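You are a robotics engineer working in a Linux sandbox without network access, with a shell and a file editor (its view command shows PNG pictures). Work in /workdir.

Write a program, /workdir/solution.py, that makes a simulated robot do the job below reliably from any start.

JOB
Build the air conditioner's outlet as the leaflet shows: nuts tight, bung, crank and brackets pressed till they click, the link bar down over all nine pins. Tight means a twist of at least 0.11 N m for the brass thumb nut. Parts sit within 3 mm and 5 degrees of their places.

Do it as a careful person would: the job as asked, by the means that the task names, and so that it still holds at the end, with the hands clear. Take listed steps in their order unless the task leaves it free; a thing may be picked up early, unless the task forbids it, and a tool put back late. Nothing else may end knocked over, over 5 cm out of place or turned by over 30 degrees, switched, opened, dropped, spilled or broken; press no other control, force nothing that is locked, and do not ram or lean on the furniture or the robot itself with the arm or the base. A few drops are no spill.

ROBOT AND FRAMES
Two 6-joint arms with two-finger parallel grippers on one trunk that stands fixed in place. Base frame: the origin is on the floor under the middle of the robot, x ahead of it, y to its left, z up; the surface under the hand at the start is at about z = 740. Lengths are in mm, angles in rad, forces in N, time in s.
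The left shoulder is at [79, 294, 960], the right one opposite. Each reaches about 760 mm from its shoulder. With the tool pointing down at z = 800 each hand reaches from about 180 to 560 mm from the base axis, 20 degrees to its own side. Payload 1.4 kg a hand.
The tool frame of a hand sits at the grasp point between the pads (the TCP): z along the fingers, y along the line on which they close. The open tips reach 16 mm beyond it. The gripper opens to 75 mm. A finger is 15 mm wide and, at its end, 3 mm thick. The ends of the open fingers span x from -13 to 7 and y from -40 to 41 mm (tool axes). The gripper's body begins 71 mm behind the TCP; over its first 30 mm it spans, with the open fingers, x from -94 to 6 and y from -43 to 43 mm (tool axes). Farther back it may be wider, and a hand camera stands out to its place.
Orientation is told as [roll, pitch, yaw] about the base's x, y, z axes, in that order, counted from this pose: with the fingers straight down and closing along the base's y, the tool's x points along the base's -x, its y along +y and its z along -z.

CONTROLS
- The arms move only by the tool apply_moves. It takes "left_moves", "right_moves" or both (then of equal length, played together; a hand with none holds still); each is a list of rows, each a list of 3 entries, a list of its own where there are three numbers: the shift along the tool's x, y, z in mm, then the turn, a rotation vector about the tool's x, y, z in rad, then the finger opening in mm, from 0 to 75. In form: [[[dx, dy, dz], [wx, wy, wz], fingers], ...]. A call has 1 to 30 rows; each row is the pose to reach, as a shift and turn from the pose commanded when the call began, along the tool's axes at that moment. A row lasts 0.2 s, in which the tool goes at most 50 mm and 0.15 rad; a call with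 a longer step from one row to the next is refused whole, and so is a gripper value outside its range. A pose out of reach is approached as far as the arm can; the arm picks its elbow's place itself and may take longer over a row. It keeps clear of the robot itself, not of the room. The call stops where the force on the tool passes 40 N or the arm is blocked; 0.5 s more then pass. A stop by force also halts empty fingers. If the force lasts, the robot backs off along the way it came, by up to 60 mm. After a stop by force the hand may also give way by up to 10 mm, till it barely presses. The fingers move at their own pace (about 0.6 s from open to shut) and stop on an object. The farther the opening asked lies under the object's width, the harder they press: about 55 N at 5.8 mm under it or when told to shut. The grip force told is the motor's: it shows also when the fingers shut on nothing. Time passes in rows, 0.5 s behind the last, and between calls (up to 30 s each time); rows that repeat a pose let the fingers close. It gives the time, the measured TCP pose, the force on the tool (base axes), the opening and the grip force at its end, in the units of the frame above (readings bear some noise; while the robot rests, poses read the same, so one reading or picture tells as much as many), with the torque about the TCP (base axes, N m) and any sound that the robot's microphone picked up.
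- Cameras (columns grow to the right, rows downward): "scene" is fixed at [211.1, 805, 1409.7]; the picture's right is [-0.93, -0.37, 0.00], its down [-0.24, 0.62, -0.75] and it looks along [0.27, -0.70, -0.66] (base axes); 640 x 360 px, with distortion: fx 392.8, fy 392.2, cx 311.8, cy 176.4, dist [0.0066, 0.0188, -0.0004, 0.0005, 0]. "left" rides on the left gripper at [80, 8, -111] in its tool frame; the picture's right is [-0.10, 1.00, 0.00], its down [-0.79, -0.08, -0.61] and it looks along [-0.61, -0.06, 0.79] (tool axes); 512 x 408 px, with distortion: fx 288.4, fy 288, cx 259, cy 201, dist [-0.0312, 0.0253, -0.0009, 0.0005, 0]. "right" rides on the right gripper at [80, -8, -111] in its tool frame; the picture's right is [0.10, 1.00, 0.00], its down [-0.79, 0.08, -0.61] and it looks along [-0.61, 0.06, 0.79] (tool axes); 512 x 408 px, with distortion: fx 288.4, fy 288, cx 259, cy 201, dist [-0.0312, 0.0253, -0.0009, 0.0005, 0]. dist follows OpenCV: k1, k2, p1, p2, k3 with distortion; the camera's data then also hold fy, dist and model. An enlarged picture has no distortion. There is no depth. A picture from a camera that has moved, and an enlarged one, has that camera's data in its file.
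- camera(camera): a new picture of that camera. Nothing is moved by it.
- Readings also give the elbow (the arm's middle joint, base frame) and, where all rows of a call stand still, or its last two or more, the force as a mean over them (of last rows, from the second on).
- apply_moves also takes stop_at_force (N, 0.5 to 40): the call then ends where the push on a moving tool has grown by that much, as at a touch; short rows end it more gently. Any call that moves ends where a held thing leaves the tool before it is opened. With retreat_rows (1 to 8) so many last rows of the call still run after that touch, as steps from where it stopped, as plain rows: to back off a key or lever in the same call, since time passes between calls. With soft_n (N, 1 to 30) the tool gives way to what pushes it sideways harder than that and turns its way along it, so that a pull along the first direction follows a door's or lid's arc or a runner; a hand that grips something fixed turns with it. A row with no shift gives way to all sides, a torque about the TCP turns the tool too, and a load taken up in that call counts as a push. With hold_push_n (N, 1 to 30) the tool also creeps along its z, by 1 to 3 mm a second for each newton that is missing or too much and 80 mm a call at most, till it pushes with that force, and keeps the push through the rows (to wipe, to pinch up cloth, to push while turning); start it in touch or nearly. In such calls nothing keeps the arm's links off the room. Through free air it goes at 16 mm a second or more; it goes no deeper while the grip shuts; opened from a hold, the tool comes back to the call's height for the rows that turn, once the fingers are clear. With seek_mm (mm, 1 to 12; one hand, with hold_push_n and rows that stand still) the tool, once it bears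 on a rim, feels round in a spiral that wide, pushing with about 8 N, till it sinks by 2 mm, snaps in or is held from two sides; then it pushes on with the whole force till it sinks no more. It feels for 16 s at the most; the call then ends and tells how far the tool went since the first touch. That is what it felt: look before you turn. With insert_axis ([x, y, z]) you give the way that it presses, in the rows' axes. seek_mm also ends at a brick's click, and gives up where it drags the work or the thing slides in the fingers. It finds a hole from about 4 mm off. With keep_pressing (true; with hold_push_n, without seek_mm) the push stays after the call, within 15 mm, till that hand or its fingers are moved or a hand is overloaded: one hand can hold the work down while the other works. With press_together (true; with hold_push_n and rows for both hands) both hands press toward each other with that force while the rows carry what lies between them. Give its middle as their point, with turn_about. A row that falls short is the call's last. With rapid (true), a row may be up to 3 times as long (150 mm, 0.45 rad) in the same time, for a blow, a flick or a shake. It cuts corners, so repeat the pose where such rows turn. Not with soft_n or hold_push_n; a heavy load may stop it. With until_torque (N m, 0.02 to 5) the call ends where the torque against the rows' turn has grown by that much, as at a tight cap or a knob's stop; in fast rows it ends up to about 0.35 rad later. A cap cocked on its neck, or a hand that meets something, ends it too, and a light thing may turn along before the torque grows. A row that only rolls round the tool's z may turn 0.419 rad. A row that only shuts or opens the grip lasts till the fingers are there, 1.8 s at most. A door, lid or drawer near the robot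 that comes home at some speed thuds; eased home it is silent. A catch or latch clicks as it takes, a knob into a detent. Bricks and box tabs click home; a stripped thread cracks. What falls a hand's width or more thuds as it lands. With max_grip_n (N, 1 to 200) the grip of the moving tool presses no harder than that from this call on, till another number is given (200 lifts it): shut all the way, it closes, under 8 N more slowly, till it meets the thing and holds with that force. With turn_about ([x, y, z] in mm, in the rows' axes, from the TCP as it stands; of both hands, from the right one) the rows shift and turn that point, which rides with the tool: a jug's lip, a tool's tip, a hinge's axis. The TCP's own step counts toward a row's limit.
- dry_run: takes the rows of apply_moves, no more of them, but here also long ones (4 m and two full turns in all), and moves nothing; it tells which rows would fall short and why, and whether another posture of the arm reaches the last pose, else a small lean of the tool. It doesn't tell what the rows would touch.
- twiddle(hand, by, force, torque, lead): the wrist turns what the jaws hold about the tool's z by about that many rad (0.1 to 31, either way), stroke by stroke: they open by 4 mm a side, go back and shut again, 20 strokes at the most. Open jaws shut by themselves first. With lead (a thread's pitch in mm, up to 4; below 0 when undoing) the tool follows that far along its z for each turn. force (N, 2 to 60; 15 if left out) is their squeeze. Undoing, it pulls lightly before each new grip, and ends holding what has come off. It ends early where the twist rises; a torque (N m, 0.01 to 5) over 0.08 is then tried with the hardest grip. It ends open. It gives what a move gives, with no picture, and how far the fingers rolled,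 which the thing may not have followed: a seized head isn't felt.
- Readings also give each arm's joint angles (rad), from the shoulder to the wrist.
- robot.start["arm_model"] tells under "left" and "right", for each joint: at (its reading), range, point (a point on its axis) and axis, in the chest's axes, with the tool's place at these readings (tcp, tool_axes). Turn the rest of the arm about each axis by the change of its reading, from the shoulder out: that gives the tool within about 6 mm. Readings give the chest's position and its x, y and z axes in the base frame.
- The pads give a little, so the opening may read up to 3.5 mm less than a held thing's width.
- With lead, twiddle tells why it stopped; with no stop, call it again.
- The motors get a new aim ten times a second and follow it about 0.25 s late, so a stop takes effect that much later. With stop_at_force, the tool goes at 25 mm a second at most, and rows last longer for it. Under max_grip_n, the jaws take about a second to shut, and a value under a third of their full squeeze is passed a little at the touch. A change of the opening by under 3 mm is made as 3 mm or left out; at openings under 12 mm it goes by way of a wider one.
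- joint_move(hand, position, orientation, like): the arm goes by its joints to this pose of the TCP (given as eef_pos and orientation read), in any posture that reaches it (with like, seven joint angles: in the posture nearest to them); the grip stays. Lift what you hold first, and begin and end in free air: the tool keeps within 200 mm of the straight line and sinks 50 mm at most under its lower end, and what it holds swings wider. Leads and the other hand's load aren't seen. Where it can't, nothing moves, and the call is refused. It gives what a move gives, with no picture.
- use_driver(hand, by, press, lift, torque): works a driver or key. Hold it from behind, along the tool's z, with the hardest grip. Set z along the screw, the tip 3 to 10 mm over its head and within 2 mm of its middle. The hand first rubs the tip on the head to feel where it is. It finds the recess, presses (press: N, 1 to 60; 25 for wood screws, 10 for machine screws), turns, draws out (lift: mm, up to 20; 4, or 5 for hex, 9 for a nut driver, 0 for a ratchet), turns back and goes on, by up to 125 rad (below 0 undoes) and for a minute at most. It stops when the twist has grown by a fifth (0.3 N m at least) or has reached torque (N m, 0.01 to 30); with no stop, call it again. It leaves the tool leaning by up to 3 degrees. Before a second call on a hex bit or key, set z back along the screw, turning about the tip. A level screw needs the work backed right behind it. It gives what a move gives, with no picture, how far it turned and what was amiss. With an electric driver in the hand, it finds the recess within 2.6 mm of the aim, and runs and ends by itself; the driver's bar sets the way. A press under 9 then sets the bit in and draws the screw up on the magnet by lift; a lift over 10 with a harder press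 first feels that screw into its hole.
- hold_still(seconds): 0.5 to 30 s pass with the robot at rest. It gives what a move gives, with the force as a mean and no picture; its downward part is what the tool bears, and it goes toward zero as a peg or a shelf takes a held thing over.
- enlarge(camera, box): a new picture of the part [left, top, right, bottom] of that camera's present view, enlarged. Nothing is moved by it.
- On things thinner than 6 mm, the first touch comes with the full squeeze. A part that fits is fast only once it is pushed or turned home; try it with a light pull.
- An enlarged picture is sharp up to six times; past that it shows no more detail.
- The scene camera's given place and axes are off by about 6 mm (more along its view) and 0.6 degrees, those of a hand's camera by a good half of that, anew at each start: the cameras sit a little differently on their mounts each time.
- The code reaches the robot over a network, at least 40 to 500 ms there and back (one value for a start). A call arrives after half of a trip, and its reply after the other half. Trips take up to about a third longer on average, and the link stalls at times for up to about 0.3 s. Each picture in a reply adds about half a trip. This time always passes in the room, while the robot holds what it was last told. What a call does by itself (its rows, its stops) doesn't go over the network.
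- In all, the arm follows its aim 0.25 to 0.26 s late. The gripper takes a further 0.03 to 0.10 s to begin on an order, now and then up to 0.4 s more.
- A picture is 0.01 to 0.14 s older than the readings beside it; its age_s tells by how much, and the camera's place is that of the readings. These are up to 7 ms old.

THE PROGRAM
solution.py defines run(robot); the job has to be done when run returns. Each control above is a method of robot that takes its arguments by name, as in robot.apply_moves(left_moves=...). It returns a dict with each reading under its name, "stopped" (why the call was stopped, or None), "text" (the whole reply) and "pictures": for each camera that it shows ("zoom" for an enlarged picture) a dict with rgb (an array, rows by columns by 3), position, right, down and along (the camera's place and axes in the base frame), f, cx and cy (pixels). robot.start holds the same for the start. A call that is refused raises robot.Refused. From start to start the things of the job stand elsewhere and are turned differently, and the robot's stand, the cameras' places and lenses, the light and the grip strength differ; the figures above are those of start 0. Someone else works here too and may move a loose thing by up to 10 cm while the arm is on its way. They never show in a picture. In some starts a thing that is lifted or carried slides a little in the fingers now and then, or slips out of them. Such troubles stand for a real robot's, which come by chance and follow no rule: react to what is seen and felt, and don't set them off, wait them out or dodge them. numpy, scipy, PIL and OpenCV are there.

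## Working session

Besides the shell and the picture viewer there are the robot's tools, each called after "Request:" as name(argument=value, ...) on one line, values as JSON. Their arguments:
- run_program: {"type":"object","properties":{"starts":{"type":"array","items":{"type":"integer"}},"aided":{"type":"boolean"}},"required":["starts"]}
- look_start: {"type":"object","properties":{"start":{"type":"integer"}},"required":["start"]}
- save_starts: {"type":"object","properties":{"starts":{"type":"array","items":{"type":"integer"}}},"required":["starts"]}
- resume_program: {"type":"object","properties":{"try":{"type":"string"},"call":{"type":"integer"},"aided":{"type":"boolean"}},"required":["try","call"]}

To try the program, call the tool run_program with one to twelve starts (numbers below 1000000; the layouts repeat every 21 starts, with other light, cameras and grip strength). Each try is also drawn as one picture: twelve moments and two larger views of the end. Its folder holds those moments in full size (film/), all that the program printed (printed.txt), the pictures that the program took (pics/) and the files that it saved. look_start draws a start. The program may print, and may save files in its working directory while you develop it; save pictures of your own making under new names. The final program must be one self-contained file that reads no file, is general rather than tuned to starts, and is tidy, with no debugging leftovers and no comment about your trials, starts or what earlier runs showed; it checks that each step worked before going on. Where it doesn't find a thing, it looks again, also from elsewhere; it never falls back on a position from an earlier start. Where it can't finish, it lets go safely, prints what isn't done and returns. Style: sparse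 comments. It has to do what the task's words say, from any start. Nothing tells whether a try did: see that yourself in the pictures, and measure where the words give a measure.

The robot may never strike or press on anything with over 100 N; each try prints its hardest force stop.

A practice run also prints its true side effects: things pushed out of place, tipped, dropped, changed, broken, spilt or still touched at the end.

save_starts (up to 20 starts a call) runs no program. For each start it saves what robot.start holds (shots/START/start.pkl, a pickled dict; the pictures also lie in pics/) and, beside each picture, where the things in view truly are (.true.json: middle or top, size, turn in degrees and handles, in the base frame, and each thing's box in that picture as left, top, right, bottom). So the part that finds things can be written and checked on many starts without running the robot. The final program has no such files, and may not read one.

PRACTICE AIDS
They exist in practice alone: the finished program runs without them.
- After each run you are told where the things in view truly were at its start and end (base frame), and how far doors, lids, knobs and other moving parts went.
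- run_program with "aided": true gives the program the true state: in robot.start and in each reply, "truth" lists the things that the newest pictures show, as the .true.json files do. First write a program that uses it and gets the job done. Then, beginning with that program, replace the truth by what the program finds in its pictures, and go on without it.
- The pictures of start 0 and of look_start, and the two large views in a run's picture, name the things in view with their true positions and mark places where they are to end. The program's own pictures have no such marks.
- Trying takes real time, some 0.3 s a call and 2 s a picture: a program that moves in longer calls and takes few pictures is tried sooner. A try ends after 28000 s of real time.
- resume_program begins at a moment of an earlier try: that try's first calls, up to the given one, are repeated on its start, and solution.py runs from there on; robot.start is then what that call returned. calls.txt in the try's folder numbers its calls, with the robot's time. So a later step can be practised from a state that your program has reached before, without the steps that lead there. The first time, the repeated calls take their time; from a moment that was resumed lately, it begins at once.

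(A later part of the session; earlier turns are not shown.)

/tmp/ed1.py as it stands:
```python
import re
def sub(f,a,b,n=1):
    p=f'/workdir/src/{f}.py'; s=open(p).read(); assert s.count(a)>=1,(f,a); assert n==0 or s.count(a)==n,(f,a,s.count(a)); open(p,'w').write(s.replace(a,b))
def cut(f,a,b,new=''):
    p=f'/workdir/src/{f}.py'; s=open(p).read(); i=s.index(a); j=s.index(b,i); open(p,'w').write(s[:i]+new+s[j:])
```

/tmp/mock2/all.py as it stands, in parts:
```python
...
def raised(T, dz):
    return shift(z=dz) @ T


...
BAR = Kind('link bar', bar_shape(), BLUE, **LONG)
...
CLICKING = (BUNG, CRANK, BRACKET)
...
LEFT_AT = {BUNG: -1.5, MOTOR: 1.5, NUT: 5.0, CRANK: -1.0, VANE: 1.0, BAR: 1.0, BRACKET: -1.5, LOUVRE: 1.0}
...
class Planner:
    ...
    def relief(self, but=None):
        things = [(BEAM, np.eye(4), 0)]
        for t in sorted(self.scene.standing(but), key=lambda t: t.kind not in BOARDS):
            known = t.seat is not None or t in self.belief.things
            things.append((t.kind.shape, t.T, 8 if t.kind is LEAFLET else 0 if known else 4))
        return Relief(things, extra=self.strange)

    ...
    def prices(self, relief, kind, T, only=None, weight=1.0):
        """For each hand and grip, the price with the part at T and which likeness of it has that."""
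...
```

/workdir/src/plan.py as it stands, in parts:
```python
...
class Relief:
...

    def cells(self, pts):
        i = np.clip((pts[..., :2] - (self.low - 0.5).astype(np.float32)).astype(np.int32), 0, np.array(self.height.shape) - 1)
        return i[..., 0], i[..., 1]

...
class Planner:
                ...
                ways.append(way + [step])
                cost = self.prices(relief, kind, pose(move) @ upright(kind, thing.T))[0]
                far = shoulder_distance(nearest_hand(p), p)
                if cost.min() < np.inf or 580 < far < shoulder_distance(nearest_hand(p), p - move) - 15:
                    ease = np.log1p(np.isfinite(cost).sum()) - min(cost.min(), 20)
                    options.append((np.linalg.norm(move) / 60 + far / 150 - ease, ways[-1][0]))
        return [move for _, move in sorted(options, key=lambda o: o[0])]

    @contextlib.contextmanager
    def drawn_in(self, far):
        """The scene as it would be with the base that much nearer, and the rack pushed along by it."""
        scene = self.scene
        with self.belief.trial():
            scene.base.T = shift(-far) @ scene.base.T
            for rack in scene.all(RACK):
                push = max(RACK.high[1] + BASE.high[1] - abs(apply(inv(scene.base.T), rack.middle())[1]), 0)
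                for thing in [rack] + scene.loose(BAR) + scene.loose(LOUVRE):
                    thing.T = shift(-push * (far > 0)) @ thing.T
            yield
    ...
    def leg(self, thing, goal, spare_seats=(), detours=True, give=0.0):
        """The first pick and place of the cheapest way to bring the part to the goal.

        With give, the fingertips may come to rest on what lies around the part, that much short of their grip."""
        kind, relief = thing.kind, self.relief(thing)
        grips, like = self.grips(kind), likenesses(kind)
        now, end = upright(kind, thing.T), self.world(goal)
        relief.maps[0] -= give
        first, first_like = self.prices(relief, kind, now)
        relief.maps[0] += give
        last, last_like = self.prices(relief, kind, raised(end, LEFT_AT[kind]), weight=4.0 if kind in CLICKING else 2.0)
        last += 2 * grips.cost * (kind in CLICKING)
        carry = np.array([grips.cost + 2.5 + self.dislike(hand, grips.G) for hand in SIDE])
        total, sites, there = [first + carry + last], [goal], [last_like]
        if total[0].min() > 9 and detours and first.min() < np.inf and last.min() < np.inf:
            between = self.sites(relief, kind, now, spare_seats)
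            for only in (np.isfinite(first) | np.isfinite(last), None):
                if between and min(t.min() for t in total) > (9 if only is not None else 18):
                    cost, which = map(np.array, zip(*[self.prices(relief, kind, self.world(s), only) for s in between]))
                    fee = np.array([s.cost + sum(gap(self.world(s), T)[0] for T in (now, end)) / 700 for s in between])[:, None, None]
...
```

```bash
cd /workdir; head -c 29000 src/job.py
```

```text
# ---------------------------------------------------------------- the job

PARKED = ((220, 500, 990), 30)
FINGER_VIEWS = (((420, 100, 900), -10, 10), ((400, 200, 900), -30, 10), ((440, 40, 900), -20, 20))
SURVEY = (((400, 150, 980), -10, 10), ((480, 40, 1000), -50, 20, 20), ((450, 250, 1000), -60, 10, 10),
          ((400, 170, 990), -80, -10, 10), ((310, 240, 990), -40), ((215, 200, 980), -90),
          ((420, 440, 1010), -80, -20, 10), ((460, 390, 990), 110, -10, -10), ((370, 320, 980), 120, 0, -10),
          ((215, 330, 980), 90))
SNAP_TRAVEL = {BUNG: 4.5, CRANK: 3.0, BRACKET: 3.0}
# Where a hole is sought, along and across the camera's line of sight, which the pictures tell least about.
NUDGES = ((0, 0), (0, 0), (-2.2, 0), (1.8, 0), (-4.4, 0), (0, 1.3), (0, -1.3), (3.8, 0), (-1, 0))
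# Sideways shift and rise, counted from the rim, of a part that feels for its hole.
SPIRAL = ([((0.5 + i / 18) * circle(1, 6)[i % 6], 0.5 - i / 8) for i in range(24)] +
          [(np.zeros(2), z) for z in (-3, -3.7, -4.4, -5, -5.1, -5)])
# A nut is drawn up to this twist, in turns of so many degrees, once it is no higher than this over its seat.
TIGHT, WRENCHES, SNUG_AT = 0.18, (11, 16, 24), 1.8
AXES = np.vstack([np.eye(3), -np.eye(3)])


class Trouble(Exception):
    """Something didn't go as it was meant to."""


def mirrored(hand, p, yaw, pitch=0, roll=0):
    s = SIDE[hand]
    return aimed((p[0], p[1] * s, p[2]), yaw * s, pitch, roll * s)


def surroundings(kind, T, margin):
    box = np.stack(np.meshgrid(*zip(kind.low - margin, kind.high + margin)), -1).reshape(-1, 3)
    return apply(T, box)


def misfit(kind, T, goal):
    """How far the part's foot lies beside its goal and over it, each at worst."""
    foot = level(oblong(kind.low[0], kind.high[0], kind.low[1], kind.high[1]) * (1 if kind in (BAR, LOUVRE) else 0.5), 0)
    d = apply(T, foot) - apply(goal, foot)
    return np.hypot(d[:, 0], d[:, 1]).max(), d[:, 2].max()


def in_place(kind, T, seat):
    d = inv(seat) @ T
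    yaw = wrap(heading(d) / DEG, kind.turn) if kind.turn else 0
    beside, over = misfit(kind, d, rot_z(heading(d) - yaw * DEG))
    if kind is LOUVRE:
        # Once it is down between the brackets' prongs, it can be off only lengthwise.
        return abs(d[0, 3]) < 2.7 and beside < 8 and over < 7
    return beside < 2.7 and over < 2.5 + LEFT_AT[NUT] * (kind is NUT) and abs(yaw) < 4 and tilt(d) < 4.5 * DEG


class Job:
    def __init__(self, robot):
        self.belief = Belief(robot.start)
        self.scene = Scene(self.belief)
        self.planner, self.refused = Planner(self.scene), robot.Refused
        self.arms = {hand: Arm(robot, hand, self.belief) for hand in SIDE}
        self.lost, self.searches = collections.defaultdict(list), -1
        self.busy = sorted(SIDE, key=lambda hand: abs(self.arms[hand].read[1, 3]))

    # ------------------------------------------------------------ getting about

    def use(self, hand):
        """That arm, with the other one out of its way."""
        for other in [h for h in self.busy if h != hand]:
            self.travel(self.arms[other], mirrored(other, *PARKED), 75)
            self.busy.remove(other)
        self.busy = [hand] * (hand is not None)
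        return self.arms.get(hand)

    def travel(self, arm, T, opening=None):
        for _ in range(3):
            way = self.planner.way(arm, T, opening or 0)
            if arm.swing(way[:-1]) and arm.swing(way[-1:], 4, opening):
                return arm.trim()
            if arm.held:
                self.check_load(arm)
        raise Trouble('the arm was stopped on its way')

    def go(self, arm, T, step, stir=0, **how):
        if not arm.line(T, step, stir, **how):
            if arm.held:
                self.check_load(arm)
            raise Trouble('the arm was stopped')

    def hover(self, arm, T, step=6, **how):
        self.go(arm, T, step, 6, **how)
        if arm.force[2] < 4:
            arm.trim()

    def hit(self, arm, T):
        """Brings the tool to T, and rather a little too low than too high."""
        lower = 0.0
        for _ in range(4):
            miss = (arm.pose() - T)[:3, 3]
            if np.hypot(*miss[:2]) < 0.9 and -1.5 < miss[2] < 0.4 + lower / 2:
                return
            lower = np.clip(lower + 0.6 * miss[2], 0, 1.5)
            self.go(arm, raised(T, -lower), 2, 5)

    # ------------------------------------------------------------ looking

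    def calibrate(self, arm):
        for view in FINGER_VIEWS:
            self.travel(arm, mirrored(arm.hand, *view), 75)
            views = [arm.look()] + [arm.look(apply(arm.pose(), [(0, y, 4)]), 4) for y in (-38, 38)]
            if self.belief.match_fingers(arm.hand, views):
                return
        raise Trouble('the fingers do not show in their camera')

    def survey(self, first=False):
        views = []
        for hand in sorted(SIDE, key=lambda h: h not in self.busy):
            arm = self.use(hand)
            if first:
                self.calibrate(arm)
            for view in SURVEY:
                self.travel(arm, mirrored(hand, *view), 75)
                views.append(arm.look())
        self.scene.study(views)
        if self.scene.base is None:
            raise Trouble('the base was not found')

    def approach(self, hand, p, which=0, wide=False):
        """Brings a camera, if it can be that hand's, close to p; which tells from which side."""
        options = []
        for hand in sorted(SIDE, key=lambda h: h != hand):
            if len(options) <= which:
                options += [(hand, T) for T in self.planner.vantages(hand, p, wide)]
        if not options:
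            raise Trouble('no camera gets near enough')
        hand, T = options[which % len(options)]
        arm = self.use(hand)
        self.travel(arm, T, 75)
        return arm

    def spot(self, view, board, slip=None, but=None):
        """Whether the board shows in the picture; where the louvre hides the base, the link bar stands in for it."""
        good = False
        if board.kind is BASE and any(t.held or t.seat is not None for t in self.scene.all(LOUVRE)):
            for bar in [t for t in self.scene.all(BAR) if t.seat is not None and t is not but]:
                self.belief.put(bar, board.T @ bar.seat, (0.7, 0.5, 0.5, 1, 0.2, 0.15), board.T, board)
                good = self.scene.see(view, bar, 0.7).good
                self.belief.forget(bar)
        return self.scene.see(view, board, 0.6, None if good else slip).good or good

    def sight(self, arm, board):
        """Makes sure of where the base or a block lies; says whether it shows from here, about where it was."""
        self.belief.loosen(board, (1.5, 1.5, 0, 0, 0, 0.5))
        if self.spot(arm.look(), board, (8, 8, 0, 0, 0, 3)):
            return True
        for view in SURVEY[:4]:
            self.travel(arm, mirrored(arm.hand, *view))
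            view = arm.look()
            if self.scene.see(view, board, 0.8, (8, 8, 0, 0, 0, 3)).good:
                break
            if self.scene.find_large(board.kind, [view], 0.6) and self.scene.see(view, board, 0.65).good:
                break
        return False

    def inspect(self, thing, hand):
        """Makes sure where and how a loose part lies; what isn't plain must be borne out from another side."""
        kind, guessed = thing.kind, False
        for which in range(4 if kind in SMALL else 2):
            arm = self.approach(hand, thing.middle(), which)
            view = arm.look()
            self.scene.review(view)
            if thing not in self.scene.things:
                break
            if kind in SMALL:
                view = arm.look(thing.middle() + (kind.radius + 18) * AXES, 4)
            if thing.lodged or kind not in SMALL:
                self.belief.loosen(thing, (2, 2, 0.2, 0.3, 0.3, 4) if kind in SMALL else (4, 4, 1, 0.5, 0.3, 1))
            if (thing.lodged or kind not in SMALL or guessed) and self.scene.see(view, thing, 0.62 if guessed else 0.7).good:
                return
            guessed = kind in SMALL and self.scene.examine(view, thing)
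            if guessed and (thing.worth > 1.25 or which == 3):
                return
        self.scene.mistaken.append((kind, thing.middle()))
        self.scene.forget(thing)
        raise Trouble('the %s is not where it seemed to be' % kind.name)

    def search(self, kind):
        """Looks for a missing part, first around where one was lost."""
        for p in self.lost[kind][::-1][:2] * 2:
            if self.scene.missing(kind):
                self.searches += 1
                view = self.approach(nearest_hand(p), p, self.searches % 4, True).look()
                self.scene.review(view)
                if kind in SMALL:
                    self.scene.find_small([view], True)
                else:
                    any(self.scene.find_large(kind, [view], 0.7, fallen) for fallen in (None, 6, 28, 62))
        if not self.scene.loose(kind):
            self.survey()

    def check_load(self, arm, view=None, touched=True):
        """Sees how the part sits in the fingers now; it turns far only where it has touched something."""
        thing = arm.held
        if arm.dropped or arm.width < arm.grip_width / 2:
            self.belief.reframe(thing, arm.hand, arm.q, arm.pose(), False)
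            self.scene.forget(thing)
            arm.held = None
            arm.line(raised(arm.pose(), 30), 8, 2)
            raise Trouble('the %s has slipped out of the fingers' % thing.kind.name)
        view = view or arm.look(surroundings(thing.kind, arm.pose() @ thing.T, 8))
        self.belief.loosen(thing, (0.15, 0.05, 0.15, 0.1, 0.4, 0.1), np.zeros(3))
        return self.scene.see(view, thing, 0.5, (3, 0.3, 3, 1, 8 if touched else 3, 1))

    def read_seat(self, arm, thing, guess):
        """Where the part sits on the base as this camera sees it, or None if it doesn't show there."""
        base, kind = self.scene.base, thing.kind
        view = arm.look(surroundings(kind, base.T @ guess, 16), 4)
        self.spot(view, base, but=thing)
        spread = (1.5, 1.5, 3, 1.5, 1.5, 4 if kind.turn else 0.1) if kind in SMALL else (1.5, 1.5, 3, 2, 0.8, 0.4)
        self.belief.put(thing, base.T @ guess, spread, base.T, base)
        found = self.scene.see(view, thing, 0.6, (0, 0, 0, 0, 0, 20) if kind in (VANE, CRANK) else None)
        return inv(base.T) @ thing.T if found.good else None

    def measure(self, hand, thing, guess, seat):
        """The part's pose on the base; a doubtful one is looked at again from elsewhere."""
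        sits = None
        for which in range(-1, 3):
            p = apply(self.scene.base.T @ guess, thing.kind.middle)
            if which >= 0 or hand in self.busy and self.arms[hand].sees(p):
                arm = self.arms[hand] if which < 0 else self.approach(hand, p, which)
                seen = self.read_seat(arm, thing, guess) if self.sight(arm, self.scene.base) else None
                if seen is not None and (sits is not None or in_place(thing.kind, seen, seat)):
                    return seen
                sits = sits if seen is None else seen
        return sits

    # ------------------------------------------------------------ picking and placing

    def grasp(self, arm, thing, leg):
        kind, grip = thing.kind, thing.T @ leg.G
        opening = self.planner.opening(thing, grip, leg.first_clear)
        clear = apply(thing.T, kind.shape.corners)[:, 2].max() - apply(grip, CLOUD)[:, 2].min() + 5
        self.travel(arm, raised(grip, clear + 25), min(leg.width + 40, 75))
        for rise in (clear, 0):
            found = self.scene.see(arm.look(surroundings(kind, thing.T, 15), 4), thing, 0.45)
            if found.shown and not found.good:
                raise Trouble('the %s does not lie as it did' % kind.name)
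            if rise:
                self.hover(arm, raised(thing.T @ leg.G, rise), 12, opening=opening)
        self.go(arm, thing.T @ leg.G, 5, 6)
        self.scene.see(arm.look(surroundings(kind, thing.T, 8)), thing)
        self.hit(arm, thing.T @ leg.G)
        self.belief.reframe(thing, arm.hand, arm.q, arm.pose(), True)
        arm.held, arm.dropped, arm.clicked, thing.lodged = thing, False, False, False
        arm.fingers(0, max_grip_n=200)
        arm.grip_width = arm.width
        centre = apply(thing.T, leg.centre)
        thing.T = shift(y=-centre[1]) @ thing.T
        self.belief.loosen(thing, (0.4, 0.2, 0.4, 1, 2, 1.5), centre)
        if not -3.6 < arm.width - leg.width < 1.5 or arm.width < 0.7:
            self.release(arm, max(leg.first_clear, arm.width))
            raise Trouble('the fingers did not close on the %s' % kind.name)

    def lift(self, arm, leg):
        start, kind = arm.pose(), arm.held.kind
        self.go(arm, raised(start, 14), 3.5)
        self.go(arm, raised(start, 40), 13, 2)
        found = self.check_load(arm)
        if found.amount > 25 and found.score < 0.25:
            self.go(arm, raised(start, 14), 13)
            arm.line(start, 3.5, 2)
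            self.release(arm, leg.first_clear)
            raise Trouble('the %s has turned in the fingers' % kind.name)

    def release(self, arm, clear):
        thing, T = arm.held, arm.pose()
        self.belief.reframe(thing, arm.hand, arm.q, T, False)
        self.belief.loosen(thing, (1, 1, 2, 2, 2, 2 * bool(thing.kind.turn)))
        arm.held = None
        arm.fingers(self.planner.opening(thing, T, clear), 2)
        arm.line(raised(T, 35), 7, 2)

    def watch(self, arm, anchor, goal, touched=False):
        """One picture of the held part together with where it is to go."""
        thing = arm.held
        view = arm.look(np.vstack([surroundings(thing.kind, T, 14) for T in (arm.pose() @ thing.T, goal)]), 3.5)
        if anchor:
            self.spot(view, anchor, (2, 2, 0, 0, 0, 0.5))
        self.check_load(arm, view, touched)

    def place(self, arm, site, onto):
        """Lowers the held part onto the site, or into it."""
        thing, kind, entry = arm.held, arm.held.kind, site.entry
        seated = site.anchor is self.scene.base
        clicks = seated and kind in CLICKING
        last = SNAP_TRAVEL[kind] if clicks else LEFT_AT[kind] - 0.7 if seated else 0.3
        nudge = np.zeros(2)

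        def goal(rise=0.0, aside=0.0):
            return shift(*nudge + aside) @ self.planner.world(site) @ shift(z=rise) @ onto

        def aim(*how):
            return goal(*how) @ inv(thing.T)

        def possible():
            return self.planner.possible(arm, aim(0 if clicks else last, -nudge), 1.3 if clicks else 3.5)

        def depth():
            """How far the part has gone in, and how it lies beside the hole."""
            with self.belief.trial():
                self.belief.loosen(site.anchor, (2, 2, 3, 1, 1, 1), goal()[:3, 3])
                self.watch(arm, site.anchor, goal(), True)
                T = arm.pose() @ thing.T
                return entry - misfit(kind, T, goal())[1], (T - goal())[:2, 3] + nudge

        def arrive():
            for _ in range(2):
                if not possible():
                    raise Trouble('the %s does not get to its place as it is held' % kind.name)
                self.travel(arm, raised(aim(), entry + 25))
                if not site.anchor or self.sight(arm, site.anchor):
                    return
            raise Trouble('the %s does not lie as it did' % site.anchor.kind.name)

        arrive()
        self.watch(arm, site.anchor, goal())
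        if not entry:
            self.hover(arm, raised(aim(), 8), 8)
            self.watch(arm, site.anchor, goal())
            return arm.line(raised(aim(), -0.7), 1.5, 3)
        presses = 0
        for tries, (along, aside) in enumerate(NUDGES):
            if presses == 3 or not possible():
                break
            ray = unit((goal() - aim() @ self.belief.mount(arm.hand))[:2, 3])
            across = vec(-ray[1], ray[0])
            nudge = (0.5 - along if kind is BUNG else along) * ray + aside * across
            for _ in range(3):
                command = arm.aim(aim(entry + 3))
                self.hover(arm, aim(entry + 3))
                self.watch(arm, site.anchor, goal(), tries > 0)
                if gap(command, arm.aim(aim(entry + 3)))[0] < 1.5 and misfit(kind, arm.pose() @ thing.T, goal())[0] < 2:
                    break
            if tries:
                arm.play([arm.aim(aim(entry + rise, aside)) for aside, rise in SPIRAL])
            dip = 5 if kind in SMALL else 8
            arm.line(aim(entry - dip), 1.5, 3)
            sunk, beside = depth()
            # The bung only enters its hole under a push, so it must be seen to stand right over it.
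            centred = np.linalg.norm(beside - nudge) < 2.5 and abs(beside @ across) < 0.5 + 0.15 * tries
            inside = sunk > 3 or clicks and kind is BUNG and sunk > 0.3 and centred
            if not inside and sunk > 1.2:
                arm.line(aim(entry - dip - 2.5), 1.5, 3)
                inside = depth()[0] > max(3.5, sunk + 1.2)
            if inside:
                arm.line(aim(last), 2, 3)
                # The link bar swings the vanes with it, so it is brought to the middle.
                for _ in range(3 * (kind is BAR)):
                    lengthwise = goal()[:2, 0]
                    off = depth()[1] @ lengthwise
                    if not 0.4 < abs(off) < 3:
                        break
                    nudge = nudge - off * lengthwise
                    arm.line(aim(last), 2, 5)
                if not clicks or self.press(arm) or depth()[0] > 3.2:
                    return
                presses += 1
            self.go(arm, aim(entry + 6), 3)
            self.hover(arm, arm.spun(aim(entry + 12), 0.006), 3)
            if not self.sight(arm, site.anchor):
                arrive()
        raise Trouble('the %s does not go in' % kind.name)

    @staticmethod
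    def press(arm):
        thing = arm.held
        thing.fast = arm.press((arm.pose() @ thing.T)[:3, 3], 35, SNAP_TRAVEL[thing.kind] + 1)
        return thing.fast

    def leave(self, arm, leg):
        thing, site = arm.held, leg.site
        self.place(arm, site, leg.onto)
        self.release(arm, leg.last_clear)
        thing.lodged = site.entry > 0
        if thing.lodged:
            T = self.planner.world(site)
            self.belief.put(thing, T @ leg.onto, (0.5, 0.5, 0.4, 0.4, 0.4, 2), T, site.anchor)

    def put_down(self, arm, leg, home, spare_seats):
        """Leaves the held part in a safe place, or else on what lies under it."""
        for refuge in self.planner.refuges(arm, leg, home, spare_seats):
            with contextlib.suppress(Trouble):
                return self.leave(arm, refuge)
            if not arm.held:
                return
        relief, T = self.planner.relief(), arm.pose()
        height = min(relief.over(apply(T @ arm.held.T, arm.held.kind.shape.points), 0), relief.room(T[None], arm.width)[0])
        arm.line(raised(T, -max(height, 0)), 4, 3)
        self.release(arm, leg.first_clear)

    def carry(self, thing, leg, spare_seats):
        """One pick and place; a part that sticks half way in is not lifted but pressed again."""
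        arm, home = self.use(leg.hand), self.planner.home(thing)
        x, y, z = (thing.T - self.planner.world(leg.site))[:3, 3]
        sticks = thing.kind in CLICKING and leg.site.anchor is self.scene.base and math.hypot(x, y) < 3 and z < leg.site.entry - 2.5
        try:
            self.grasp(arm, thing, leg)
            if sticks:
                self.press(arm)
                self.release(arm, leg.first_clear)
            else:
                self.lift(arm, leg)
                self.leave(arm, leg)
        except Trouble:
            self.planner.shun(leg)
            if arm.held:
                self.put_down(arm, leg, home, spare_seats)
            raise

    def drag(self, thing):
        """Sets a fingertip on the thing and draws it over the table, if there is a way to."""
        plan = self.planner.pull(thing, self.planner.shifts(thing))
        if plan is None:
            return False
        hand, opening, T, stroke = plan
        arm, touch = self.use(hand), inv(thing.T) @ T
        arm.fingers(opening)
        self.travel(arm, raised(T, 25))
        for rise in (10, 3):
            self.scene.see(arm.look(surroundings(thing.kind, thing.T, 15), 4), thing)
            self.hover(arm, raised(thing.T @ touch, rise))
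        T = raised(thing.T @ touch, -6)
        if arm.line(T, 2, 4):
            arm.line(pose(stroke) @ T, 3, 4)
        arm.line(raised(arm.pose(), 30), 5, 2)
        self.lost[thing.kind].append(thing.middle() + stroke / 2)
        self.scene.forget(thing)
        return True

    def slide(self, far):
        """Takes hold of the base and slides it that much nearer, if there is a way to."""
        base, plan = self.scene.base, self.planner.haul(far)
        if plan is None:
            return False
        hand, G, width = plan
        arm, opening = self.use(hand), self.planner.opening(base, base.T @ G, width)
        arm.fingers(opening)
        self.travel(arm, raised(base.T @ G, 45))
        for rise in (18, 0):
            if not self.sight(arm, base):
                raise Trouble('the base does not lie as it did')
            self.hover(arm, raised(base.T @ G, rise))
        self.hit(arm, base.T @ G)
        arm.fingers(0, max_grip_n=200)
        goal = T = shift(-far) @ base.T @ G
        for _ in range(3 * (abs(arm.width - width) < 4)):
            if not arm.line(T, 3, 4) or gap(goal, arm.pose())[0] < 2.5:
                break
            T = shift(*np.clip(goal - arm.pose(), -8, 8)[:2, 3]) @ T
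        if abs(arm.width - width) < 4:
            self.belief.put(base, shift(*(arm.pose() - base.T @ G)[:2, 3]) @ base.T, (5, 5, 0.2, 0.05, 0.05, 3))
        arm.line(arm.pose(), 3, 3)
        arm.fingers(opening, 2)
        arm.line(raised(arm.pose(), 45), 6, 2)
        self.sight(arm, base)
        for other in self.scene.all(RACK) + self.scene.loose(BAR) + self.scene.loose(LOUVRE):
            self.scene.forget(other)
        self.survey()
        return True

    def make_room(self):
        """The base is best moved while it is still bare; the rack that it pushes along must stay near its place."""
        nearest = max((rack.T[0, 3] + RACK.high[1] + BASE.high[1] - 40 for rack in self.scene.all(RACK)), default=0)
        for spare in (32, 0, 0, 0):
            try:
                far = min(self.planner.late_shortfall(spare) + 8, self.scene.base.T[0, 3] - nearest)
                if far <= 8 or not self.slide(far):
                    return
            except Trouble as trouble:
                print('again:', trouble)

    def way_out(self, thing, goal, spare_seats):
        """Where no usual grip serves: the leg of a rougher one, or None once the base or the part has been drawn nearer."""
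        far = self.planner.shortfall(thing, goal)
        if far and self.slide(far + 8):
            return None
        leg = thing.kind in SMALL and self.planner.rough_leg(thing)
        if not leg and self.drag(thing):
            return None
        leg = leg or self.planner.leg(thing, goal, spare_seats, give=6.0)
        if leg is None:
            raise Trouble('no grip reaches the %s and its place' % thing.kind.name)
        return leg

    # ------------------------------------------------------------ nuts

    def tighten(self, nut, seat):
        """Runs the nut down in light strokes, then draws it tight."""
        base = self.scene.base
        plan = self.planner.stroke(nut, apply(base.T @ seat, (0, 0, NUT_GRIP)))
        if plan is None:
            raise Trouble('there is no room to turn the nut')
        hand, pitch, pad, first, last = plan
        arm, height = self.use(hand), (nut.seat - seat)[2, 3]

        def stud():
            return (base.T @ seat)[:2, 3]

        def grip(yaw, at, lower=0.0):
            return aimed((*at, TABLE + seat[2, 3] + height + NUT_GRIP - lower), yaw, pitch) @ pose(-pad)

        def sweep(a, b, step):
            return np.linspace(a, b, math.ceil(abs(a - b) / step) + 1)[1:]

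        def sight():
            nonlocal height
            if not self.sight(arm, base):
                raise Trouble('the base does not lie as it did')
            sits = self.read_seat(arm, nut, raised(seat, height))
            self.belief.forget(nut)
            if sits is not None:
                height = (sits - seat)[2, 3]
            nut.seat = raised(seat, height)

        def let_go():
            arm.fingers(NUT_OPENING, 2)
            arm.line(raised(arm.pose(), 30), 8, 2)

        def seize(around):
            """Shuts the fingers lightly on the nut; they come down anew unless they are around it already."""
            for _ in range(3):
                if not around:
                    self.travel(arm, raised(grip(first, stud()), 25), NUT_OPENING)
                    sight()
                self.hover(arm, grip(first, stud()), 5)
                sight()
                if gap(arm.pose(), grip(first, stud()))[0] < 5:
                    self.hit(arm, grip(first, stud()))
                    if arm.fingers(0, max_grip_n=20) and 16.3 < arm.width < 20.5:
                        return
                let_go()
                around = False
            raise Trouble('the fingers did not close on the nut')

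        def swung(since):
            return abs(wrap(heading(base.T) - since)) > 2.5 * DEG

        def wrench(yaws, at):
            """Turns on with the hardest grip, leaning on the nut to hold the base; says whether the twist has risen enough."""
            def leaning(yaw, push):
                q = joints(hand, arm.aim(grip(yaw, at)))
                return forward(hand, q + push * arm.leverage(q, vec(*at, TABLE + seat[2, 3])) * self.belief.flex(hand))

            before = heading(base.T)
            arm.fingers(0, max_grip_n=200)
            arm.play([leaning(yaws[0], push) for push in (3, 6, 9, 11, 12, 13, 14)])
            arm.play([leaning(yaw, 14) for yaw in yaws], until_torque=TIGHT)
            tight = 'torque grew' in arm.reply['text'] or arm.reply[hand + '_ft_torque'][2] > 1.5 * TIGHT
            let_go()
            self.sight(arm, base)
            return tight or swung(before)

        at, drift, facing, spans = None, np.zeros(2), heading(base.T), []
        for _ in range(int(3600 / (first - last)) + 8):
            seize(at is not None)
            if at is not None:
                # A stroke that dragged the base is steered the other way next time; one that swung it met a snug nut.
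                drift = np.clip(drift + 0.6 * (stud() - at), -3, 3)
                spans = spans or list(WRENCHES) * bool(swung(facing) and height < SNUG_AT)
            at, facing, now = stud(), heading(base.T), first
            if not spans:
                free = arm.play([arm.aim(grip(yaw, at - drift * (first - yaw) / (first - last), (first - yaw) / 360))
                                 for yaw in sweep(first, last, 7)], until_torque=TIGHT / 2)
                now = first - wrap(first - heading(arm.pose() @ DOWN) / DEG - 90, 360) - 90
                height -= (first - now) / 360
                spans = list(WRENCHES) * bool(not free and height < SNUG_AT)
            if spans and (now == first or now - spans[0] > last):
                nut.fast, at = wrench(sweep(now + 1.5, max(now - spans.pop(0), last), 1.5), at), None
                if nut.fast:
                    return
            else:
                arm.fingers(NUT_OPENING)
                arm.play([arm.aim(grip(yaw, stud())) for yaw in sweep(now, first, 7.5)])
        raise Trouble('the nut does not come tight')

    # ------------------------------------------------------------ steps

    def occupant(self, task):
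        return next((t for t in self.scene.all(task.kind) if t.seat is not None and gap(t.seat, task.seat)[0] < 12), None)

    def done(self, task):
        thing = self.occupant(task)
        return thing is not None and (thing.fast or task.kind not in CLICKING + (NUT,))

    def target(self, task):
        """The task's seat; the crank's follows the motor, which has some play on its studs."""
        motor = self.occupant(TASKS[1])
        if task.kind is CRANK and motor:
            self.settle(nearest_hand(motor.middle()), motor, motor.seat, motor.seat)
            return shift(*motor.seat[:2, 3], task.seat[2, 3])
        return task.seat

    def settle(self, hand, thing, guess, seat):
        """Measures a part on the base, and counts it as fitted or as loose."""
        thing.seat = guess
        sits = self.measure(hand, thing, guess, seat)
        held_fast = thing.fast or thing.kind is MOTOR and any(nut.fast for nut in self.scene.all(NUT))
        if not held_fast and (sits is None or thing.kind in CLICKING or not in_place(thing.kind, sits, seat)):
            thing.seat, thing.lodged = None, sits is not None
            self.belief.put(thing, self.scene.
```

```bash
cd /workdir; tail -c +29001 src/job.py; cat t_bar.py
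```

```text
base.T @ (guess if sits is None else sits), (1, 1, 1, 1, 1, 2), on=self.scene.base)
            raise Trouble('the %s does not sit in its place' % thing.kind.name)
        thing.seat = guess if sits is None else sits
        self.belief.forget(thing)

    def choose(self, kind, goal):
        """The loose part to take next, and a hand to look at it: one that lies on the base or will be hidden behind it goes first."""
        options = []
        for thing in self.scene.loose(kind):
            leg = self.planner.leg(thing, goal, detours=False)
            far = gap(thing.T, self.planner.world(goal))[0]
            in_way = any(t.kind is BASE and inside > -10 for t, inside in self.scene.beneath(thing.middle()))
            p, base = thing.middle(), self.scene.base.T
            behind = p[0] > base[0, 3] and abs(apply(inv(base), p)[0]) < BASE.high[0]
            hand = leg.hand if leg else nearest_hand(p)
            options.append(((leg.cost if leg else 50) + far / 500 - 200 * in_way - 100 * behind, thing, hand))
        return min(options, key=lambda o: o[0])[1:]

    def fit(self, task):
        """Brings the task's part into its place; says False if the vanes must be seen to first."""
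        kind, thing, troubles = task.kind, None, 0
        goal = Site(self.target(task), self.scene.base, task.entry, 0)
        spare = [t.seat for t in TASKS if t.kind is kind and t is not task and not self.occupant(t)]
        self.planner.shunned.clear()
        for _ in range(24):
            try:
                if kind is NUT and self.occupant(task):
                    self.tighten(self.occupant(task), task.seat)
                if self.done(task) or troubles > 8:
                    break
                if thing not in self.scene.things:
                    self.search(kind)
                    if not self.scene.loose(kind):
                        raise Trouble('no %s is to be seen' % kind.name)
                    thing, hand = self.choose(kind, goal)
                self.inspect(thing, hand)
                if kind is BAR:
                    end = min(apply(thing.T, [(-150, 0, 5), (150, 0, 5)]), key=lambda p: shoulder_distance(hand, p))
                    self.scene.sort_out(self.approach(hand, end).look(), thing)
                leg = self.planner.leg(thing, goal, spare) or self.way_out(thing, goal, spare)
                if leg is None:
                    continue
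                hand = leg.hand
                self.carry(thing, leg, spare)
                if leg.site is goal:
                    self.settle(hand, thing, raised(goal.T @ leg.onto, LEFT_AT[NUT] * (kind is NUT)), task.seat)
            except Trouble as trouble:
                print('again:', trouble)
                troubles += 1
                if thing and thing not in self.scene.things:
                    self.lost[kind].append(vec(*thing.middle()[:2], TABLE))
                    thing = None
                if kind is BAR and not (thing and thing.lodged) and not self.recheck(VANE):
                    return False
        if not self.done(task):
            raise Trouble('the %s could not be fitted' % kind.name)
        if all(self.occupant(t) for t in TASKS if t.kind is kind):
            for other in self.scene.loose(kind):
                self.scene.forget(other)
        return True

    def recheck(self, kind):
        """Parts that only stand in their holes may have been turned or lifted since; says whether all still sit."""
        tasks = [t for t in TASKS if t.kind is kind]
        for task in tasks:
            thing = self.occupant(task)
            try:
                self.settle(self.busy[0], thing, thing.seat, task.seat)
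            except Trouble as trouble:
                print('again:', trouble)
        return all(map(self.done, tasks))

    def assemble(self):
        """Takes the steps that are open; says whether the earlier ones have held."""
        for task in [t for t in TASKS if not self.done(t)]:
            if task.kind is BAR and not self.recheck(VANE) or not self.fit(task):
                return False
        return self.recheck(BAR)

    def run(self):
        try:
            self.use(None)
            self.survey(True)
            self.make_room()
            any(self.assemble() for _ in range(6))
        except (Trouble, self.refused) as trouble:
            print('stopped:', trouble)
        for task in TASKS:
            if not self.done(task):
                print('not done:', task.kind.name)
        self.use(None)


def run(robot):
    Job(robot).run()
from t_why import *
S=scene(2); S=S[0] if isinstance(S,tuple) else S; P=Planner(S); P.grips=GR.get
print([(t.kind.name,t.T[:3,3].round()) for t in S.things if t.kind not in SMALL])
i=[k for k,t in enumerate(TASKS) if t.kind is BAR][0]
fitted=[Thing(t.kind,seat=t.seat) for t in TASKS[:i]]
S.things=[t for t in S.things if all(t.kind is not f.kind for f in fitted)]+fitted
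bar=S.all(BAR)[0]; g=P.grips(BAR)
for far in (90,100,110,120,130):
    with P.drawn_in(far):
        goal=Site(TASKS[i].seat,S.base,TASKS[i].entry,0); T=raised(P.world(goal),1); rel=P.relief(bar)
        leg=P.leg(bar,goal)
        print(far,S.base.T[:2,3].round(),leg and (round(leg.cost,1),leg.site is goal,leg.centre.round(),leg.width),why(P,bar,T))
        if far==110:
            for hand in SIDE:
                Ts=T@g.G; c=g.clear(T); k=np.flatnonzero(c<np.inf); e=P.reach(hand,Ts[k]); r=np.minimum(rel.room(Ts[k],c[k]+4.5),rel.room(Ts[k],g.width[k]))
                for j in np.argsort(-(np.minimum(e,.06)*100+np.minimum(r,0.1)))[:6]: print('   ',hand,g.centre[k[j]].round(),g.width[k[j]].round(),round(math.degrees(math.acos(-Ts[k[j]][2,2]))),'ease%.2f room%.1f'%(e[j],r[j]))
```

```bash
cd /workdir; cat > /tmp/e.py <<'E'
exec(open('/tmp/ed1.py').read())
sub('plan',"""        relief.maps[0] -= give
        first, first_like = self.prices(relief, kind, now)
        relief.maps[0] += give
        last, last_like = self.prices(relief, kind, raised(end, LEFT_AT[kind]), weight=4.0 if kind in CLICKING else 2.0)
""","""        with relief.lowered(give):
            first, first_like = self.prices(relief, kind, now)
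        with relief.lowered(1.5 * (kind is BAR)):
            last, last_like = self.prices(relief, kind, raised(end, LEFT_AT[kind]), weight=4.0 if kind in CLICKING else 2.0)
""")
sub('plan',"""    def cells(self, pts):
""","""    @contextlib.contextmanager
    def lowered(self, by):
        """For a while, the fingertips may come that much too low."""
        self.maps[0] -= by
        yield
        self.maps[0] += by

    def cells(self, pts):
""")
E
python /tmp/e.py; time python t_bar.py 2>&1 | tail -30
```

```text
[('base', array([692.,   9., 740.])), ('louvre', array([519.,  20., 758.])), ('link bar', array([447.,  32., 758.])), ('vane block', array([549., 290., 740.])), ('parts block', array([ 550., -297.,  740.])), ('rack', array([492.,  24., 740.])), ('leaflet', array([783.,  49., 745.]))]
90 [602.   9.] (np.float64(11.4), True, array([-31.,   0.,  10.]), np.float64(23.400000000000002)) l r635 n453 reach9 room359 both2 allowed2 bestroom1.1 bestease0.16 | r r657 n453 reach2 room359 both0 allowed0 bestroom-1.0 bestease0.00
100 [592.   9.] (np.float64(11.3), True, array([-31.,   0.,  10.]), np.float64(23.400000000000002)) l r626 n453 reach9 room359 both2 allowed2 bestroom1.1 bestease0.27 | r r648 n453 reach3 room359 both0 allowed0 bestroom-0.9 bestease0.00
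110 [582.   9.] (np.float64(11.2), True, array([-31.,   0.,  10.]), np.float64(23.400000000000002)) l r617 n453 reach10 room359 both3 allowed3 bestroom1.1 bestease0.38 | r r639 n453 reach4 room359 both0 allowed0 bestroom-0.9 bestease0.00
    left [-112.    0.   10.] 23.0 30 ease0.30 room1.1
    left [-32.   0.  10.] 23.0 40 ease0.38 room1.0
    left [-32.   0.  10.] 23.0 35 ease0.11 room1.0
    left [-112.    0.   10.] 23.0 35 ease0.57 room-0.7
    left [-112.    0.   10.] 23.0 40 ease0.83 room-0.8
    left [-112.    0.   10.] 23.0 45 ease1.08 room-0.8
    right [48.  0. 10.] 23.0 40 ease0.23 room-0.9
    right [48.  0. 10.] 23.0 45 ease0.48 room-1.0
    right [48.  0. 10.] 23.0 50 ease0.72 room-1.0
    right [-32.   0.  10.] 23.0 50 ease0.13 room-1.0
    right [-112.   -0.    6.] 14.0 15 ease0.00 room9.8
    right [-112.   -0.    6.] 14.0 10 ease0.00 room11.4
120 [572.   9.] (np.float64(10.7), True, array([-31.,   0.,  10.]), np.float64(23.400000000000002)) l r608 n453 reach12 room359 both4 allowed4 bestroom1.2 bestease0.49 | r r631 n453 reach5 room359 both0 allowed0 bestroom-0.8 bestease0.00
130 [562.   9.] (np.float64(10.7), True, array([-31.,   0.,  10.]), np.float64(23.400000000000002)) l r599 n453 reach19 room359 both11 allowed11 bestroom16.0 bestease0.59 | r r622 n453 reach6 room359 both0 allowed0 bestroom-0.8 bestease0.00  File "/tmp/e.py", line 12
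    ""","""    @contextlib.contextmanager
        ^^^^^^^^^^^^^^^^^^^^^^^^^^^^^^^^^
SyntaxError: invalid syntax. Perhaps you forgot a comma?

real	0m8.544s
user	0m8.688s
sys	0m0.259s
```

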